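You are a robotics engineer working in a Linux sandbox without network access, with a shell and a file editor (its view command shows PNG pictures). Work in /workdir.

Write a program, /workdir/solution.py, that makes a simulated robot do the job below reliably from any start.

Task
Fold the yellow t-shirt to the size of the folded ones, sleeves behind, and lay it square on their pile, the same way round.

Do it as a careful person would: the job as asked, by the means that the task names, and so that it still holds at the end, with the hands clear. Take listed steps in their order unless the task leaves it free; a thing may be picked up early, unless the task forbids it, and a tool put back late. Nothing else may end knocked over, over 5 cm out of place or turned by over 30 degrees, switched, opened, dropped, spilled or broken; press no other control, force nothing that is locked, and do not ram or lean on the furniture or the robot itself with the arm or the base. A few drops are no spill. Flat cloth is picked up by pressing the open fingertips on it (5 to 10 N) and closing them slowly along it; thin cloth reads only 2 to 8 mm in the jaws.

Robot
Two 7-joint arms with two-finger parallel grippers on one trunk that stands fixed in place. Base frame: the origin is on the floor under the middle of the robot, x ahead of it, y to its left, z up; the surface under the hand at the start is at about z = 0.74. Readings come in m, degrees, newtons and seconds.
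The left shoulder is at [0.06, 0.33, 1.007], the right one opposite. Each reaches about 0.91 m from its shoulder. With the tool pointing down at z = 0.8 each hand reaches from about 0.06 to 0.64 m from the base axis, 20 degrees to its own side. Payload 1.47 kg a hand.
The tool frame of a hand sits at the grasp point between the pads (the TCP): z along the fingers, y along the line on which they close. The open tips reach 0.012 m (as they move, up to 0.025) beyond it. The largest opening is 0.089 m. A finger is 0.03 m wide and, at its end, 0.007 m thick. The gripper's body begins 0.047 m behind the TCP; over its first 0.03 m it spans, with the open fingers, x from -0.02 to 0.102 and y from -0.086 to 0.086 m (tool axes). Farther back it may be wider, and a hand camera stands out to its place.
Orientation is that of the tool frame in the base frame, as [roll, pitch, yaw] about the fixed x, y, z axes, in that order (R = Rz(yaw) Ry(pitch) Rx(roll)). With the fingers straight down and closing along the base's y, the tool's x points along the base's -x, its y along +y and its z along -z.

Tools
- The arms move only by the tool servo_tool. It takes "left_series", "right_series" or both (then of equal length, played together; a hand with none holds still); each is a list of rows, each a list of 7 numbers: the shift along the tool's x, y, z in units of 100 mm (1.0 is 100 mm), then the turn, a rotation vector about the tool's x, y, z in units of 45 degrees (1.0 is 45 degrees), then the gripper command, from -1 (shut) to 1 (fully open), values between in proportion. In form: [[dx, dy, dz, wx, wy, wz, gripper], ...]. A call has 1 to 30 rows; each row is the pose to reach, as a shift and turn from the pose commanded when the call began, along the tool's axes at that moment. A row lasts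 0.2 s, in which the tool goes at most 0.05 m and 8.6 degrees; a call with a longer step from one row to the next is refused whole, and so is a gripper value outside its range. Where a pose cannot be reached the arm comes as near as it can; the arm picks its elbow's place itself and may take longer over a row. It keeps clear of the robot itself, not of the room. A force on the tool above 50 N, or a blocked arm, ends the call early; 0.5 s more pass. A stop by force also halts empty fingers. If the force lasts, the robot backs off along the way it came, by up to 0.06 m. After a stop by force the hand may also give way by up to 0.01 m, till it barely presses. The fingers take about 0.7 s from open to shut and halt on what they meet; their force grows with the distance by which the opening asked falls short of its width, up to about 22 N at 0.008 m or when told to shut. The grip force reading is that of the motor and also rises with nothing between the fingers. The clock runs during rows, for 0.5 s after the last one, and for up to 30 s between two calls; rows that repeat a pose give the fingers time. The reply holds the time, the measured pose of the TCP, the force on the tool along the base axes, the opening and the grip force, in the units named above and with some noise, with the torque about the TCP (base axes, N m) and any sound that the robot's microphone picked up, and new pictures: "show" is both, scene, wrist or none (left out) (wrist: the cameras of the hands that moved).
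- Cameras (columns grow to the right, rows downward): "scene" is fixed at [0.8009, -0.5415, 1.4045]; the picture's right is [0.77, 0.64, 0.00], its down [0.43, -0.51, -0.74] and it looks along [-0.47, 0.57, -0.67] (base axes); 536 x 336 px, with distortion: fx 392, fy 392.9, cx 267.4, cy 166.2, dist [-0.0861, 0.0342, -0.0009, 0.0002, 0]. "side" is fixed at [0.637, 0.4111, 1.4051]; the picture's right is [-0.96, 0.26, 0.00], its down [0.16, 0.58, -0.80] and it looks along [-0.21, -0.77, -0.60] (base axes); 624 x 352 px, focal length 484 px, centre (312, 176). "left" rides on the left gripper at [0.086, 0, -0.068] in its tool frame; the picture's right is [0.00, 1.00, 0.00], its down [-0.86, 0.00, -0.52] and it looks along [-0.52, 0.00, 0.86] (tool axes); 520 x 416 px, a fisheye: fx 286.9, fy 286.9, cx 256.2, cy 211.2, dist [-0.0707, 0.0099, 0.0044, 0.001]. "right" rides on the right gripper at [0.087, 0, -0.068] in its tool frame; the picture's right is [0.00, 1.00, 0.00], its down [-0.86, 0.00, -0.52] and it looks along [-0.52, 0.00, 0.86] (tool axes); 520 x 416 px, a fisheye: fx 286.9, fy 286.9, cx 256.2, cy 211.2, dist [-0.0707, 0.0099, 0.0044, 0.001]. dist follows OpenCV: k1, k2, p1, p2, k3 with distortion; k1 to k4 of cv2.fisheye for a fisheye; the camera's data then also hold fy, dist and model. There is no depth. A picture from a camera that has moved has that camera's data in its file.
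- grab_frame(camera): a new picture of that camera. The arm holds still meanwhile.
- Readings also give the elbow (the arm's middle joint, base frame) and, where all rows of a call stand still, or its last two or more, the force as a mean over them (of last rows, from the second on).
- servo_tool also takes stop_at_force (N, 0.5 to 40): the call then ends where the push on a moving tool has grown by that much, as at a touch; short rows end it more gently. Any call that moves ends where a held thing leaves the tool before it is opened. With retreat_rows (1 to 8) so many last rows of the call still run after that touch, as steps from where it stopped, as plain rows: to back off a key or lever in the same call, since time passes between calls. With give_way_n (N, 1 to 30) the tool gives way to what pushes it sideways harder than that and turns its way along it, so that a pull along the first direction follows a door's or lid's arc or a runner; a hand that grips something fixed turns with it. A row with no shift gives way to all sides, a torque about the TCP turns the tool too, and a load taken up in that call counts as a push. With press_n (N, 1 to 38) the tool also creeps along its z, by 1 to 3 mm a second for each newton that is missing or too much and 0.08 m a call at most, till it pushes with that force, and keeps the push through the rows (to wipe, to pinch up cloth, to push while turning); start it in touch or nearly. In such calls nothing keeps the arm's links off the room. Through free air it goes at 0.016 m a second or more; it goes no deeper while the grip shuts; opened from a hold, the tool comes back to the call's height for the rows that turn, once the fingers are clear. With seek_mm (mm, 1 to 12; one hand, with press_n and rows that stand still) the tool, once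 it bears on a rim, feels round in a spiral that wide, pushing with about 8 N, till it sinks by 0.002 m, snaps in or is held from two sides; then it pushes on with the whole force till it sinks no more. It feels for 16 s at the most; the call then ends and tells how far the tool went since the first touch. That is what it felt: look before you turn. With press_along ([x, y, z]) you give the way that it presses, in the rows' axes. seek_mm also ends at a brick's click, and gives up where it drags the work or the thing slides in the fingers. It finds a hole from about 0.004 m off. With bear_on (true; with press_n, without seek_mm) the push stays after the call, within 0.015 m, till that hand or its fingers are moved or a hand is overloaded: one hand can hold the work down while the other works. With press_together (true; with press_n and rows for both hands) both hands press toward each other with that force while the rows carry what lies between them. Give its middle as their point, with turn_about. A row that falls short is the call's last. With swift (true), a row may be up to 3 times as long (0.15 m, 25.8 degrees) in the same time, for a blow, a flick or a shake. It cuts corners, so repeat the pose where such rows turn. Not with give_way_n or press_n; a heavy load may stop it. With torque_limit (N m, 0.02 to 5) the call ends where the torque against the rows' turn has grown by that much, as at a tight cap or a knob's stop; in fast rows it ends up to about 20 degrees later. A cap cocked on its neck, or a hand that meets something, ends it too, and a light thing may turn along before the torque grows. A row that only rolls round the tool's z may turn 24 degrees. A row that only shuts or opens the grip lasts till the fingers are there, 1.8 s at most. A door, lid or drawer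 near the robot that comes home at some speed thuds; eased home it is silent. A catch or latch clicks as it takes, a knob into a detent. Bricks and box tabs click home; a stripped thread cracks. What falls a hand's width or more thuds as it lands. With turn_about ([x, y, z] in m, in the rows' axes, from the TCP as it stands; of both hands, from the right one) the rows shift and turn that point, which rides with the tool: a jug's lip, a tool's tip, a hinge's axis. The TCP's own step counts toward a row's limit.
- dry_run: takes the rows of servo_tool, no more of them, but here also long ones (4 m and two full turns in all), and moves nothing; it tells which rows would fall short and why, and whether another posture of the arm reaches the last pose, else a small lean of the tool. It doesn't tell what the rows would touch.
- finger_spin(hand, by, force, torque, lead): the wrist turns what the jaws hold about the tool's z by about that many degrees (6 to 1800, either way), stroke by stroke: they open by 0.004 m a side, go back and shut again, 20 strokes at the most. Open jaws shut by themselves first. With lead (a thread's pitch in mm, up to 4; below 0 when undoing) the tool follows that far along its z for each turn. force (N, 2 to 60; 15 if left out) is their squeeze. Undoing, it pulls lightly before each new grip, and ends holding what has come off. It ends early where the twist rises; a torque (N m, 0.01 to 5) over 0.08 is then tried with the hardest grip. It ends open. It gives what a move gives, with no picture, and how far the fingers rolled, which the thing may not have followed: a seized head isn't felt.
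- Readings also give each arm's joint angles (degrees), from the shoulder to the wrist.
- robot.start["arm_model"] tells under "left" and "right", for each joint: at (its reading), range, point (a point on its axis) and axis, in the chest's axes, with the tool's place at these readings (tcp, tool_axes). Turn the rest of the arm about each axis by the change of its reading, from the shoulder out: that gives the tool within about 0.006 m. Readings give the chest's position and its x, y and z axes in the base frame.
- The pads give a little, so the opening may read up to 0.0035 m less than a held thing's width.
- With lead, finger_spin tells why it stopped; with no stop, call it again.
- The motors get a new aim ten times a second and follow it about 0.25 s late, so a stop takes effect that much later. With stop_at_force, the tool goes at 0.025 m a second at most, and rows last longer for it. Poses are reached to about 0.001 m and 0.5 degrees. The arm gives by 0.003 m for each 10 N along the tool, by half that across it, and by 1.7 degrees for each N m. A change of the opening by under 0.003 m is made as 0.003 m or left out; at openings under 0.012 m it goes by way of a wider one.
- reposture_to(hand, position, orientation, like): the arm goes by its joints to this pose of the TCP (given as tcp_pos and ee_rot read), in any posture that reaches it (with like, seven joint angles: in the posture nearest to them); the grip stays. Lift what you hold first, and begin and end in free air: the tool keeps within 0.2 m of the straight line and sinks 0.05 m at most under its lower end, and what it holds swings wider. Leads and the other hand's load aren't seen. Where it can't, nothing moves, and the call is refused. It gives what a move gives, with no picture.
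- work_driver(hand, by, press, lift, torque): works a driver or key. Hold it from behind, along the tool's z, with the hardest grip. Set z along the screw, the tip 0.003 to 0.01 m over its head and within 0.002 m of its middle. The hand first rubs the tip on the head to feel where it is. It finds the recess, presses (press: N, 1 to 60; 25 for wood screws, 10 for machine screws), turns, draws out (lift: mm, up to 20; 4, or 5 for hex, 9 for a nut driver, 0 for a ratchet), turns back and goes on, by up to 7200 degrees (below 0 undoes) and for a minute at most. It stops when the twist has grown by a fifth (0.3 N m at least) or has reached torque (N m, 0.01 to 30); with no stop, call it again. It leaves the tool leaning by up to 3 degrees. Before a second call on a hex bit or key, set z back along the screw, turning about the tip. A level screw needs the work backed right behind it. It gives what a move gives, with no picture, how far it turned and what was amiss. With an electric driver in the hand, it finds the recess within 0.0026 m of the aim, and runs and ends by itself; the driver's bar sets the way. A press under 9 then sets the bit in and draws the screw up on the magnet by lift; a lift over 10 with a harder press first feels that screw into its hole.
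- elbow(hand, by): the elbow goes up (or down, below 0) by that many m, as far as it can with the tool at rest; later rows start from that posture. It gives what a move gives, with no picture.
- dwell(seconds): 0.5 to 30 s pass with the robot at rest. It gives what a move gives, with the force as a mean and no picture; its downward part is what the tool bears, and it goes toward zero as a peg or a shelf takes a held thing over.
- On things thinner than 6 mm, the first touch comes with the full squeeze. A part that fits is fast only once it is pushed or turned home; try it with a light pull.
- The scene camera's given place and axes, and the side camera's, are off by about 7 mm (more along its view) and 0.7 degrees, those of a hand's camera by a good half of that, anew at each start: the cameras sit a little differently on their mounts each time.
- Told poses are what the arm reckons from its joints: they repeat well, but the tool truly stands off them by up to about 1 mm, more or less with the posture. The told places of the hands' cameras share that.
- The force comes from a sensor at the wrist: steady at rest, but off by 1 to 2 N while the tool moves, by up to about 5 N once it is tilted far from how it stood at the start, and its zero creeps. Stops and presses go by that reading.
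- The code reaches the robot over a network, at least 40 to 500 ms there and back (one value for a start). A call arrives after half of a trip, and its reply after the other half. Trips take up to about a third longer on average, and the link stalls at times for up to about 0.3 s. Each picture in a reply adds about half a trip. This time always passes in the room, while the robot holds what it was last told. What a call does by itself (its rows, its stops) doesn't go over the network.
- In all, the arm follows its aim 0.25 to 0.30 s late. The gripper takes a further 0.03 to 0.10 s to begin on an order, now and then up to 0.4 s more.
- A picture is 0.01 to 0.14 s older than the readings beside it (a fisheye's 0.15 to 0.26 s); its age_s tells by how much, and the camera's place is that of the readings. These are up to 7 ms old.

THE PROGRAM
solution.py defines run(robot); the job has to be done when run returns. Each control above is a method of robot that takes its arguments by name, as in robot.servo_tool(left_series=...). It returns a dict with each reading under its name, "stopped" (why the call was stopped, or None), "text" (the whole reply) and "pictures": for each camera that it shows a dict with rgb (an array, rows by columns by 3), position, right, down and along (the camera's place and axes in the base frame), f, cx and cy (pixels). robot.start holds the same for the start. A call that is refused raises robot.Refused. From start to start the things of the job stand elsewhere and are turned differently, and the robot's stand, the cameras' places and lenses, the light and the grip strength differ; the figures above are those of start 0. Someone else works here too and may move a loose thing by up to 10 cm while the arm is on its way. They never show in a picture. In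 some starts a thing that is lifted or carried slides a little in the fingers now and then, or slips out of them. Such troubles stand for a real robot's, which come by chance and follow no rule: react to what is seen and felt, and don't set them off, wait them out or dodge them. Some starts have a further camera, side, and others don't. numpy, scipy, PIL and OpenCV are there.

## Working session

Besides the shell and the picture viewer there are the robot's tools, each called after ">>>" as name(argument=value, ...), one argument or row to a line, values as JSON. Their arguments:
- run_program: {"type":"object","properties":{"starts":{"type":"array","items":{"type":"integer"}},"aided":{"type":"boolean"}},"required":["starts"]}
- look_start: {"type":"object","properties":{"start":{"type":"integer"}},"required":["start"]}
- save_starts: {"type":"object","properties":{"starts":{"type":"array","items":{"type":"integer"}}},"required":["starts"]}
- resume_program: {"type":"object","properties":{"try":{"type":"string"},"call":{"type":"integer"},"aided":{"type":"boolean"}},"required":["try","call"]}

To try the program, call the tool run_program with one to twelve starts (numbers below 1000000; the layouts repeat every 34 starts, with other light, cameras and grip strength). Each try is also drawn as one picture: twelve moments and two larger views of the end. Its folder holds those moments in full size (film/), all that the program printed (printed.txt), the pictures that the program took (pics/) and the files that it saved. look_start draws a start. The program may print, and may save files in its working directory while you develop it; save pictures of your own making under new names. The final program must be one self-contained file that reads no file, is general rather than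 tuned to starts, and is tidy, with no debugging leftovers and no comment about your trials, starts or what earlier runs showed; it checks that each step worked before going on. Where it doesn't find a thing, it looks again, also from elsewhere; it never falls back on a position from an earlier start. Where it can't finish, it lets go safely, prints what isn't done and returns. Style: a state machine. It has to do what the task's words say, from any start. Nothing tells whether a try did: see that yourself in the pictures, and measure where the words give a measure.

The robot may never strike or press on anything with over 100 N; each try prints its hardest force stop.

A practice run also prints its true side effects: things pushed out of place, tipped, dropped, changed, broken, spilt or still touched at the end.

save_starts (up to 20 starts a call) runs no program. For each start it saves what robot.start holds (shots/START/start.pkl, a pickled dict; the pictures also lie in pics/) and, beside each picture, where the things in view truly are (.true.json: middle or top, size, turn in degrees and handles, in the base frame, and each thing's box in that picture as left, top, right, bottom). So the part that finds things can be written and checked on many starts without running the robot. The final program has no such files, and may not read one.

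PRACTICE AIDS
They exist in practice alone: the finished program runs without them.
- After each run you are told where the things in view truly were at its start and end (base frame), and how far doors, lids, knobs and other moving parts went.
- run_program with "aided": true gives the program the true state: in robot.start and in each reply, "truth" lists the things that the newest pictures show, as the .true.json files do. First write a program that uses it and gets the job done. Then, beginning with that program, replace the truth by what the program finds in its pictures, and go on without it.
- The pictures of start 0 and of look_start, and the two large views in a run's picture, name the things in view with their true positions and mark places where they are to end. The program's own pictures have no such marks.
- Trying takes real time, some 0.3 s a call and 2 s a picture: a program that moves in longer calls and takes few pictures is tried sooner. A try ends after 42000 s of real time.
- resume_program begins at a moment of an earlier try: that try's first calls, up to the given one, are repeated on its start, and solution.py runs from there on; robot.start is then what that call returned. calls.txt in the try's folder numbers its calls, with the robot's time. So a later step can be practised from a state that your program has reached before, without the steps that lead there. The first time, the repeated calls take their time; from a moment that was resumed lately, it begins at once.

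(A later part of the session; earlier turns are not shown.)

View /workdir/v/a.png

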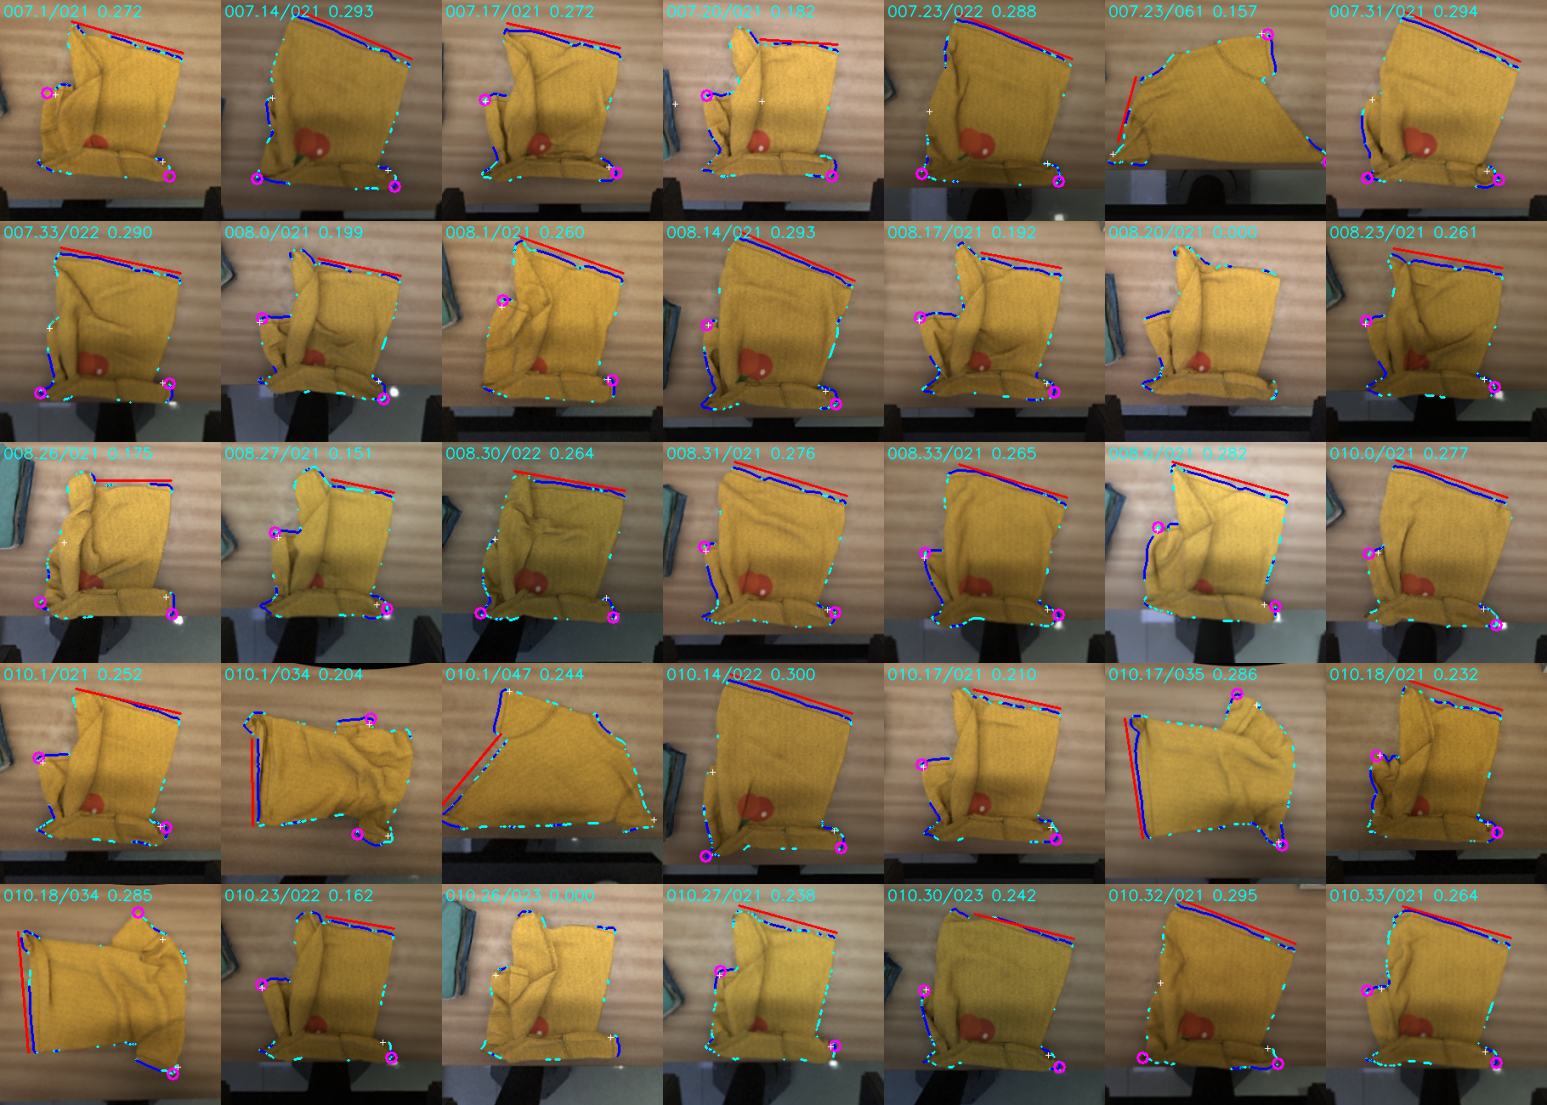

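```bash
cd /workdir && ls && wc -l core.py vision.py job.py dev.py tools/*.py && cat core.py
```

```text
__pycache__
core.py
dev.py
exp.py
job.py
lib.py
old
pics
runs
shots
solution.py
start0
tools
v
vision.py
  242 core.py
  283 vision.py
  551 job.py
   38 dev.py
   21 tools/collect.py
   12 tools/crop.py
    6 tools/drv.py
    9 tools/dryall.py
   23 tools/geo.py
   14 tools/hemeval.py
   29 tools/hemstat.py
   16 tools/hemtest.py
   10 tools/looks.py
  125 tools/mock.py
   19 tools/seq.py
   15 tools/sheet.py
    8 tools/tops.py
   20 tools/vtest.py
   16 tools/zoom.py
 1457 total
import itertools

import numpy as np
import cv2
from scipy.ndimage import gaussian_filter1d, map_coordinates
from scipy.optimize import minimize
from scipy.spatial.transform import Rotation

HANDS = ("left", "right")
SIDE = {"left": 1, "right": -1}
SHOULDER = {"left": np.array([0.06, 0.33, 1.007]), "right": np.array([0.06, -0.33, 1.007])}
PARK = {"left": np.array([0.27, 0.50, 1.13]), "right": np.array([0.27, -0.50, 1.13])}
WRIST_BACK, WRIST_SIDE, ARM_RANGE = 0.247, 0.076, (0.165, 0.638)
OPEN = 0.089
DOWN = np.diag([-1.0, 1.0, -1.0])
CAMERA_AT = np.array([0.086, 0.0, -0.068])
CAMERA_TILT = 31.2


def unit(v):
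    v = np.asarray(v, float)
    return v / (np.linalg.norm(v) + 1e-12)


def heading(v):
    return float(np.degrees(np.arctan2(v[1], v[0])))


def direction(deg):
    return np.array([np.cos(np.radians(deg)), np.sin(np.radians(deg))])


def normal(v):
    return np.array([-v[1], v[0]])


def wrap(deg):
    return (deg + 180.0) % 360.0 - 180.0


def at(xy, z):
    return np.array([xy[0], xy[1], z], float)


def tip_length(width):
    """How far the fingertips reach beyond the TCP at this opening."""
    return np.sqrt(0.055 ** 2 - (width / 2 - 0.009) ** 2) - 0.030


class Pose:
    """A hand's place, its yaw (the heading of the side without the camera), the lean of
    its fingers from the vertical (a level vector, in degrees) and its opening."""

    def __init__(self, p, yaw, lean=(0.0, 0.0), width=OPEN):
        self.p, self.yaw = np.array(p, float), float(yaw)
        self.lean, self.width = np.array(lean, float), float(width)

    @property
    def R(self):
        tilt, turn = (cv2.Rodrigues(np.radians(axis))[0] for axis in ([self.lean[1], -self.lean[0], 0.0], [0.0, 0.0, self.yaw]))
        return tilt @ turn @ DOWN

    @property
    def tip(self):
        return self.p + self.R[:, 2] * tip_length(self.width)

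    def but(self, **changes):
        return Pose(**{"p": self.p, "yaw": self.yaw, "lean": self.lean, "width": self.width, **changes})

    def moved(self, shift):
        return self.but(p=self.p + shift)

    def towards(self, other, f):
        return Pose(self.p + f * (other.p - self.p), self.yaw + f * (other.yaw - self.yaw),
                    self.lean + f * (other.lean - self.lean), other.width)

    @staticmethod
    def read(reply, hand, near_yaw, width):
        R = Rotation.from_euler("xyz", reply[hand + "_ee_rot"], degrees=True).as_matrix()
        lean = unit(R[:2, 2]) * np.degrees(np.arccos(np.clip(-R[2, 2], -1, 1)))
        upright = Pose((0, 0, 0), 0, lean).R @ DOWN
        yaw = heading(-(upright.T @ R)[:2, 0])
        return Pose(reply[hand + "_tcp_pos"], near_yaw + wrap(yaw - near_yaw), lean, width)


def azimuth(hand, p):
    return heading(np.asarray(p)[:2] - SHOULDER[hand][:2])


def middle_yaw(hand, p):
    """The yaw at which the last joint is in the middle of its range."""
    return azimuth(hand, p) + (180.0 if hand == "left" else -180.0)


def own_yaw(hand, p, yaw):
    middle = middle_yaw(hand, p)
    return middle + wrap(yaw - middle)


def twist(hand, p, yaw):
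    """By how many degrees the last joint comes near an end of its range."""
    return max(0.0, abs(yaw - middle_yaw(hand, p)) - 120)


def stretch(hand, pose):
    """The distance from the shoulder to the wrist."""
    axis = pose.R[:, 2]
    v = pose.p - WRIST_BACK * axis - SHOULDER[hand]
    along = v @ axis
    return float(np.hypot(along, np.linalg.norm(v - along * axis) - WRIST_SIDE))


def camera_pose(hand, eye, yaw, tilt):
    """The pose that puts the hand's camera at `eye`, looking `tilt` degrees towards `yaw`."""
    pose = Pose(eye, own_yaw(hand, eye, yaw), direction(yaw) * (tilt - CAMERA_TILT))
    return pose.moved(-pose.R @ CAMERA_AT)


def fingers_at(tip, yaw, lean, width, finger=0):
    """The pose with the lowest point of the fingertips at the height of `tip`, and over it
    the middle between them, or the pad of the finger on the tool's +y or -y side."""
    pose = Pose((0, 0, 0), yaw, lean, width)
    R, reach = pose.R, tip_length(width)
    p = tip - R @ np.array([0.0, finger * width / 2, reach])
    p[2] = tip[2] - R[2, 2] * reach + 0.013 * abs(R[2, 0]) + (width / 2 + 0.006) * abs(R[2, 1])
    return pose.but(p=p)


def in_range(hand, pose):
    return ARM_RANGE[0] <= stretch(hand, pose) <= ARM_RANGE[1]


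def reaching(hand, tip, yaw, lean=(0.0, 0.0), width=0.0):
    """The fingertips at `tip`, leaned as little more to or from the shoulder as the arm's range needs;
    None if there is no such lean."""
    way = direction(azimuth(hand, tip))
    if stretch(hand, fingers_at(tip, yaw, lean, width)) < ARM_RANGE[0]:
        way = -way
    poses = (fingers_at(tip, yaw, np.add(lean, way * angle), width) for angle in range(0, 110, 2))
    return next((pose for pose in poses if in_range(hand, pose) and np.hypot(*pose.lean) <= 75), None)


def parked(hand):
    return Pose(PARK[hand], middle_yaw(hand, PARK[hand]))


def joined(*stations):
    """The hands' ways through these stations, each of which gives a pose for every hand."""
    return {hand: [station[hand] for station in stations] for hand in stations[0]}


class Arms:
    """Moves the hands through poses given in the base frame."""

    def __init__(self, robot):
        self.robot, self.reply = robot, dict(robot.start)
        self.pose = {}
        for hand in HANDS:
            width = self.reply[hand + "_grip_width"]
            width = 0.0 if width < 0.02 else width
            self.pose[hand] = Pose.read(self.reply, hand, 0.0, width)

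    def force(self, hand):
        return np.array(self.reply[hand + "_contact_force"])

    def width(self, hand):
        return self.reply[hand + "_grip_width"]

    def rows(self, hand, poses):
        p0, R0 = self.pose[hand].p, self.pose[hand].R
        return [[*map(float, R0.T @ (q.p - p0) * 10),
                 *map(float, Rotation.from_matrix(R0.T @ q.R).as_rotvec(degrees=True) / 45),
                 float(np.clip(2 * q.width / OPEN - 1, -1, 1))] for q in poses]

    def fill(self, ways, step, turn):
        """Cuts the hands' ways, played together, into rows of at most that step and turn."""
        count = max(len(way) for way in ways.values())
        ways = {h: [self.pose[h]] + way + way[-1:] * (count - len(way)) for h, way in ways.items()}
        steps = np.broadcast_to(step, count)
        paths = {h: [] for h in ways}
        for i in range(count):
            n = 1
            for way in ways.values():
                a, b = way[i], way[i + 1]
                angle = np.hypot(b.yaw - a.yaw, np.linalg.norm(b.lean - a.lean))
                n = max(n, int(np.ceil(max(np.linalg.norm(b.p - a.p) / steps[i], angle / turn))))
            for h, way in ways.items():
                paths[h] += [way[i].towards(way[i + 1], (k + 1) / n) for k in range(n)]
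        return paths

    def blocked(self, ways):
        """Whether the hands could not follow these ways."""
        if any(pose is None for way in ways.values() for pose in way):
            return True
        paths = self.fill(ways, 0.4, 100.0)
        return "fall short" in self.robot.dry_run(**{h + "_series": self.rows(h, path[:30]) for h, path in paths.items()})["text"]

    def move(self, ways, step=0.045, turn=8.0, hold=0, **options):
        """Plays the ways; true if the hands arrived."""
        ways = {h: list(way) if isinstance(way, (list, tuple)) else [way] for h, way in ways.items()}
        if any(pose is None for way in ways.values() for pose in way):
            return False
        paths = {h: path + path[-1:] * hold for h, path in self.fill(ways, step, turn).items()}
        while True:
            part = {h: path[:self.call_length(paths)] for h, path in paths.items()}
            reply = self.robot.servo_tool(**{h + "_series": self.rows(h, path) for h, path in part.items()}, **options)
            self.reply.update({"pictures": {}, **reply})
            arrived = all([self.note(h, path) for h, path in part.items()]) and not reply["stopped"]
            paths = {h: path[len(part[h]):] for h, path in paths.items()}
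            if not arrived or not any(paths.values()):
                return arrived

    def call_length(self, paths):
        """So many rows go into one call: 30 at most, and less than half a turn."""
        for k in range(1, 30):
            if any(k >= len(path) or abs(path[k].yaw - self.pose[h].yaw) > 160 for h, path in paths.items()):
                return k
        return 30

    def note(self, hand, path):
        """Keeps track of the commanded pose; under load it is not the measured one."""
        aim = path[-1]
        here = np.array(self.reply[hand + "_tcp_pos"])
        nearest = min(path[::-1], key=lambda q: np.linalg.norm(q.p - here))
        read = Pose.read(self.reply, hand, nearest.yaw, aim.width)
        arrived = np.linalg.norm(read.p - aim.p) < 0.012 and abs(read.yaw - aim.yaw) < 6
        pressing = arrived and not self.reply["stopped"] and self.force(hand)[2] > 2.5
        self.pose[hand] = aim if pressing else read
        return arrived

    def wound_up(self, hand):
        """Whether the shoulder's joints have drifted far from the posture with the elbow up."""
        joints = self.reply[hand + "_joint angles"]
        return abs(joints[0]) > 110 or abs(joints[2]) > 45

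    def reposture(self, hand, pose):
        """Goes to the pose by the joints, ending with the elbow up and the wrist untwisted."""
        turn = 1.0 if hand == "right" else -1.0
        like = [turn * azimuth(hand, pose.p), -20.0, 0.0, 115.0, 0.0, 85.0, 0.0]
        rpy = Rotation.from_matrix(pose.R).as_euler("xyz", degrees=True)
        self.reply.update(self.robot.reposture_to(hand=hand, position=pose.p.tolist(), orientation=rpy.tolist(), like=like))
        self.pose[hand] = Pose.read(self.reply, hand, pose.yaw, self.pose[hand].width)
```

```bash
cd /workdir && cat vision.py
```

```text
from core import *

# ---------------------------------------------------------------- seeing

TABLE = 0.74
GRIPPER_IN_PICTURE = np.array([[0, 416], [0, 325], [70, 300], [108, 232], [160, 232], [182, 300], [170, 348], [342, 348],
                               [330, 300], [352, 232], [404, 232], [442, 300], [520, 325], [520, 416]], np.int32)
HALF_SHIRT = np.array([[0.0, 0.156], [0.25, 0.156], [0.25, 0.19], [0.335, 0.235], [0.39, 0.135], [0.423, 0.057], [0.432, 0.046],
                       [0.428, 0.0]])
SHIRT = np.vstack([HALF_SHIRT, HALF_SHIRT[-2::-1] * [1, -1]])
SHIRT_LENGTH, HALF_BODY, ARMPIT = 0.432, 0.156, 0.25


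def project(picture, points):
    """The columns and rows at which a hand's fisheye camera sees these points."""
    x, y, z = ((points - picture["position"]) @ picture[axis] for axis in ("right", "down", "along"))
    r = np.hypot(x, y) + 1e-9
    angle = np.arctan2(r, z)
    bent = angle * (1 + sum(k * angle ** (2 * i + 2) for i, k in enumerate(picture["dist"]))) / r
    return np.float32(picture["cx"] + picture["f"] * bent * x), np.float32(picture["cy"] + picture["fy"] * bent * y)


def mount_error(picture):
    """How far a hand's camera sits off its told place (right, down), from where it sees the open fingertips."""
    sin, cos = np.sin(np.radians(CAMERA_TILT)), np.cos(np.radians(CAMERA_TILT))
    axes = np.array([[0.0, 1.0, 0.0], [-cos, 0.0, -sin], [-sin, 0.0, cos]])
    camera = {**picture, "position": CAMERA_AT, "right": axes[0], "down": axes[1], "along": axes[2]}
    edges = [((-15, 45.5, -10), (-15, 45.5, 12), (0, -1, 0)), ((-15, 45.5, 12), (15, 45.5, 12), (0, -1, 0)),
             ((15, 47, 12), (15, 51, 12), (1, 0, 0.6)), ((15, 53, 12), (15, 53, -2), (0, 1, 0))]
    rim, out = (np.vstack([part, part * [1, -1, 1]]) / 1000 for part in (
        np.vstack([np.linspace(a, b, 8) for a, b, _ in edges]), np.repeat([e[2] for e in edges], 8, axis=0)))
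    shifts = np.mgrid[-0.008:0.008:41j, -0.008:0.008:41j].reshape(2, -1).T
    rim = rim - (shifts @ axes[:2])[:, None]
    light = np.log(picture["rgb"].mean(axis=2, dtype=np.float32) + 30)
    outside, inside = (cv2.remap(light, *project(camera, rim + s * 0.7 * out), cv2.INTER_LINEAR) for s in (1, -1))
    contrast = (outside - inside).mean(axis=1)
    return shifts[np.argmax(contrast)] if contrast.max() > 0.2 else np.zeros(2)


def table_colour(picture):
    """The table's redness and blueness in a picture that it fills for the most part."""
    r, g, b = np.float32(picture["rgb"][20:230, 100:420]).reshape(-1, 3).T + 4
    warm = (r > 1.03 * g) & (g > b)
    return np.median(np.log(r / g)[warm]), np.median((b / g)[warm])


def along_outline(points, gap):
    """Points at even gaps along a closed outline."""
    ring = np.vstack([points, points[:1]])
    run = np.r_[0, np.cumsum(np.linalg.norm(np.diff(ring, axis=0), axis=1))]
    marks = np.arange(0, run[-1], gap)
    return np.stack([np.interp(marks, run, ring[:, k]) for k in (0, 1)], axis=1)


def disc(cells):
    return cv2.getStructuringElement(cv2.MORPH_ELLIPSE, (cells, cells))


class Frame:
    """An origin on the table with an axis `u` and, to its left, an axis `v`."""

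    def __init__(self, origin, angle):
        self.origin, self.angle = np.array(origin, float), float(angle)
        self.u = direction(angle)
        self.v = normal(self.u)

    def place(self, uv):
        return self.origin + np.asarray(uv) @ np.array([self.u, self.v])

    def local(self, xy):
        return (np.asarray(xy) - self.origin) @ np.array([self.u, self.v]).T

    def outside(self, xy, size):
        """How far these places lie outside a rectangle of that size round the origin."""
        return np.linalg.norm(np.maximum(np.abs(self.local(xy)) - size / 2, 0), axis=-1)


class View:
    """A picture laid flat on a level plane as a grid of cells, with colours taken against the table's."""

    def __init__(self, picture, z, centre, half=0.4, cell=0.002):
        self.low, self.cell, self.z = np.asarray(centre) - half, cell, z
        steps = np.arange(0, 2 * half, cell)
        self.xy = self.low + np.stack(np.meshgrid(steps, steps, indexing="ij"), axis=-1)
        pixels = project(picture, np.dstack([self.xy, np.full(self.xy.shape[:2], z)]))
        usable = cv2.circle(np.zeros(picture["rgb"].shape[:2], np.uint8), (int(picture["cx"]), int(picture["cy"])), 268, 1, -1)
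        cv2.fillPoly(usable, [GRIPPER_IN_PICTURE], 0)
        self.seen = cv2.erode(cv2.remap(usable, *pixels, cv2.INTER_NEAREST), disc(5)) > 0
        self.rgb = cv2.remap(np.float32(picture["rgb"]), *pixels, cv2.INTER_LINEAR)
        r, g, b = np.moveaxis(cv2.GaussianBlur(self.rgb, (0, 0), 0.002 / cell) + 4, 2, 0)
        red, blue = picture["table colour"]
        for _ in range(2):
            self.red, self.blue = np.log(r / g) - red, b / g / blue
            wood = self.seen & (np.abs(self.red) < 0.13) & (np.abs(self.blue - 1) < 0.2)
            if wood.sum() > 500:
                red, blue = red + np.median(self.red[wood]), blue * np.median(self.blue[wood])
        self.light = g / np.median(g[wood if wood.sum() > 500 else self.seen])
        self.print_colour = self.seen & (self.red > 0.28)

    def read(self, layer, xy):
        """The layer's values at these places."""
        cells = np.moveaxis((np.asarray(xy) - self.low) / self.cell, -1, 0)
        return map_coordinates(layer, cells, order=1, mode="nearest")

    def patches(self, colour, least):
        """The patches with at least so many square metres of that colour, each with the print on it, the biggest first."""
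        mask = cv2.morphologyEx(np.uint8(colour | self.print_colour), cv2.MORPH_CLOSE, disc(3))
        count, labels = cv2.connectedComponents(cv2.morphologyEx(mask, cv2.MORPH_OPEN, disc(3)))
        areas = np.bincount(labels[colour], minlength=count + 1)[1:] * self.cell ** 2
        return (Patch(self, labels == 1 + k) for k in np.argsort(-areas) if areas[k] > least)

    def yellow(self):
        return self.seen & (self.blue < 0.78) & (np.abs(self.red) < 0.28) & (self.light > 0.3)

    def shirt(self):
        sure = self.yellow()
        if sure.sum() * self.cell ** 2 < 0.006:
            return None
        level = 0.55 + 0.45 * np.median(self.blue[sure])
        return next(self.patches(self.seen & (self.blue < level) & (self.red > -0.2) & (self.light > 0.15), 0.006), None)

    def pile_top(self):
        tops = self.patches(self.seen & (self.red < -0.3) & (self.blue < 1.5) & (self.light > 0.25), 0.015)
        return next((top for top in tops if top.shows_print), None)

    def bare(self):
        """The cells that show the bare table."""
        return self.seen & (np.abs(self.red) < 0.13) & (np.abs(self.blue - 1) < 0.2) & (self.light > 0.4)


class Patch:
    """A piece of cloth as seen in a view."""

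    def __init__(self, view, mask):
        ring = max(cv2.findContours(np.uint8(mask), cv2.RETR_EXTERNAL, cv2.CHAIN_APPROX_NONE)[0], key=cv2.contourArea)
        self.view, self.mask = view, cv2.drawContours(np.zeros(mask.shape, np.uint8), [ring], 0, 1, -1) > 0
        self.cells = view.xy[self.mask]
        self.centre, self.area = self.cells.mean(axis=0), len(self.cells) * view.cell ** 2
        self.outline = along_outline(view.low + ring[:, 0, ::-1] * view.cell, 0.002)
        inner, outer = (cv2.distanceTransform(np.uint8(m), cv2.DIST_L2, 5) for m in (self.mask, ~self.mask))
        self.depth_map = (inner - outer) * view.cell
        self.print_cells = view.xy[self.mask & view.print_colour]
        self.shows_print = len(self.print_cells) * view.cell ** 2 > 2e-4
        self.cut_off = (cv2.dilate(np.uint8(self.mask), disc(5)) > view.seen).sum() * view.cell > 0.06

    def depth(self, xy):
        """How far these places lie inside the outline."""
        return self.view.read(self.depth_map, xy)

    def near(self, xy, radius):
        return self.cells[np.linalg.norm(self.cells - xy, axis=1) < radius]

    def still_there(self, picture, xy):
        """Whether a new picture shows the cloth round that place as this one does."""
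        view = View(picture, self.view.z, xy, 0.2)
        depth, near = self.depth(view.xy), np.linalg.norm(view.xy - xy, axis=2) < 0.06
        changed = (view.bare() & (depth > 0.01)) | (view.yellow() & (depth < -0.01))
        return np.sum(changed & near) <= 0.2 * np.sum((view.bare() | view.yellow()) & near)

    def corners(self):
        """The outline's jutting corners, each as its tip, the way into the cloth and its angle."""
        kernel = np.float32(disc(2 * round(0.035 / self.view.cell) + 1))
        angles = 360 * self.view.read(cv2.filter2D(np.float32(self.mask), -1, kernel / kernel.sum()), self.outline)
        corners = []
        for angle, tip in sorted(zip(angles, self.outline), key=lambda c: c[0]):
            if angle < 145 and all(np.linalg.norm(tip - c[0]) > 0.05 for c in corners):
                corners.append((tip, unit(self.near(tip, 0.05).mean(axis=0) - tip), angle))
        return corners

    def box(self, frame):
        """The lowest and the highest (u, v) of the cloth in that frame."""
        points = frame.local(self.outline)
        return points.min(axis=0), points.max(axis=0)


def fit_flat_shirt(cloth, edge):
    """The frame (hem's middle, towards the collar) in which the outline of the flat shirt's body best fits the cloth,
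    and how much of that outline it then matches. The sleeves may lie as they like, and so may what hangs over the table's edge."""
    rim = along_outline(SHIRT, 0.008)
    rim = rim[(rim[:, 0] < ARMPIT - 0.02) | (np.abs(rim[:, 1]) < 0.13)]
    middle = np.array([0.215, 0.0])

    def frame(p):
        return Frame(p[:2] - direction(p[2]) * middle[0], p[2])

    def misfit(p, soft):
        places = frame(p).place(rim)
        gaps = cloth.depth(places) - np.clip(p[3], -0.002, 0.006)
        gaps = np.where(gaps < 0, np.minimum(0, gaps + np.clip(edge - places[:, 0], 0, 0.04)), gaps)
        return np.mean(gaps ** 2 / (gaps ** 2 + soft ** 2))

    starts = sorted((np.r_[cloth.centre, a, 0.0] for a in range(-180, 180, 10)), key=lambda p: misfit(p, 0.03))
    fits = []
    for p in starts[:4]:
        for soft in (0.025, 0.008):
            simplex = np.vstack([p, p + np.diag([0.01, 0.01, 4.0, 0.002])])
            p = minimize(misfit, p, args=(soft,), method="Nelder-Mead",
                         options={"initial_simplex": simplex, "xatol": 0.05, "fatol": 1e-4}).x
        fits.append((misfit(p, 0.012), frame(p)))
    error, best = min(fits, key=lambda fit: fit[0])
    return best, 1 - error


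def stitching(cloth):
    """For each point of the outline, how clearly a line of stitches runs along inside it; plain cloth gives about 1."""
    view, smooth = cloth.view, gaussian_filter1d(cloth.outline, 5, axis=0, mode="wrap")
    along = np.roll(smooth, -1, axis=0) - np.roll(smooth, 1, axis=0)
    inward = along[:, ::-1] * [-1, 1] / (np.linalg.norm(along, axis=1, keepdims=True) + 1e-9)
    inward *= np.sign(cloth.depth(smooth + 0.01 * inward).mean())
    places = smooth[:, None] + np.arange(0, 0.06, 0.001)[:, None] * inward[:, None]
    shade = gaussian_filter1d(view.read(np.log(view.rgb @ [1, 1, 2] + 8), places), 3, axis=0, mode="wrap")
    groove = np.minimum(shade[:, :-6], shade[:, 6:]) - shade[:, 3:-3]
    return groove[:, :27].max(axis=1) / max(np.percentile(groove[:, 27:].max(axis=1), 40), 0.004)


def find_hem(cloth):
    """The longest straight, stitched stretch of the outline, as its frame (middle, into the cloth) and its length;
    no frame if there is none longer than a cuff."""
    outline, stitched = cloth.outline, np.clip(stitching(cloth) / 2 - 0.7, 0, 1)
    bends = cv2.approxPolyDP(np.float32(outline), 0.005, True)[:, 0]
    best = (0.0, None, 0.0)
    for i, j in itertools.permutations([np.linalg.norm(outline - bend, axis=1).argmin() for bend in bends], 2):
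        stretch = np.arange(i, j if j > i else j + len(outline)) % len(outline)
        length, frame = np.linalg.norm(outline[j] - outline[i]), Frame((outline[i] + outline[j]) / 2, heading(outline[j] - outline[i]) + 90)
        if 0.15 < length < 0.335 and stitched[stretch].mean() > 0.35 and np.ptp(frame.local(outline[stretch])[:, 0]) < 0.012 + 0.03 * length:
            if cloth.depth(frame.place([[0.025, 0]]))[0] < 0:
                frame = Frame(frame.origin, frame.angle + 180)
            best = max(best, (length * (0.1 + stitched[stretch].mean()), frame, length), key=lambda found: found[0])
    return best[1:]


def find_sleeves(cloth, hem, held):
    """The corners that jut out farthest to the right and to the left of the upper body, seen from the hem;
    places that were last held count for less. None if there are no two such corners."""
    corners = [corner for corner in cloth.corners() if hem.local(corner[0])[0] > 0.11]

    def jut(side, tip):
        return side * hem.local(tip)[1] - 0.04 * any(np.linalg.norm(tip - place) < 0.05 for place in held)

    sleeves = [max(corners, key=lambda corner: jut(side, corner[0])) for side in (-1, 1) if corners]
    return sleeves if sleeves and hem.v @ (sleeves[1][0] - sleeves[0][0]) > 0.22 else None


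def fit_folded(patch):
    """The frame (middle, towards the collar) and the length and width of a folded shirt that shows its print."""
    towards = heading(patch.centre - patch.print_cells.mean(axis=0))
    frame = Frame(patch.centre, towards)
    for _ in range(3):
        points, (low, high) = frame.local(patch.outline), patch.box(frame)
        sides = points[np.abs(points[:, 0] - (low[0] + high[0]) / 2) < 0.3 * (high[0] - low[0])]
        slope = np.mean([np.polyfit(*sides[s * sides[:, 1] > 0].T, 1)[0] for s in (1, -1)])
        frame = Frame(patch.centre, frame.angle + np.degrees(np.arctan(slope)))
    low, high = patch.box(frame)
    return Frame(frame.place((low + high) / 2), frame.angle), high - low


def find_on_table(pictures):
    """The shirt's middle and the pile's in pictures of the whole table, each None if it is not in view."""
    shirts = [View(picture, TABLE, (0.6, 0.0), 0.8, 0.004).shirt() for picture in pictures]
    tops = [View(picture, TABLE + 0.05, (0.6, 0.0), 0.8, 0.004).pile_top() for picture in pictures]
    return [max(filter(None, patches), key=lambda patch: patch.area).centre if any(patches) else None for patches in (shirts, tops)]


class Table:
    """The table's near edge and the room between the things on it, the shirt and the pile aside."""

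    def __init__(self, pictures, pile, pile_size):
        views = [View(picture, TABLE, (0.6, 0.0), 0.8, 0.004) for picture in pictures]
        self.view, x, y = views[0], views[0].xy[:, 0, 0], views[0].xy[0, :, 1]
        free = np.any([view.bare() for view in views], axis=0)
        for shirt in filter(None, (view.shirt() for view in views)):
            free |= shirt.depth_map > -0.02
        ahead = np.abs(y + 0.1) < 0.25
        seen = np.any([view.seen for view in views], axis=0)
        self.edge = x[(free[:, ahead].sum(axis=1) <= 0.5 * seen[:, ahead].sum(axis=1)) & (x < 0.5)].max()
        free[x < self.edge + 0.015] = True
        free |= pile.outside(self.view.xy, pile_size) < 0.09
        free = cv2.morphologyEx(np.uint8(free), cv2.MORPH_CLOSE, disc(3))
        self.room_map = cv2.distanceTransform(free, cv2.DIST_L2, 5) * self.view.cell

    def room(self, xy):
        """How far the worst of these places is from anything that stands on the table."""
        return float(self.view.read(self.room_map, xy).min())
```

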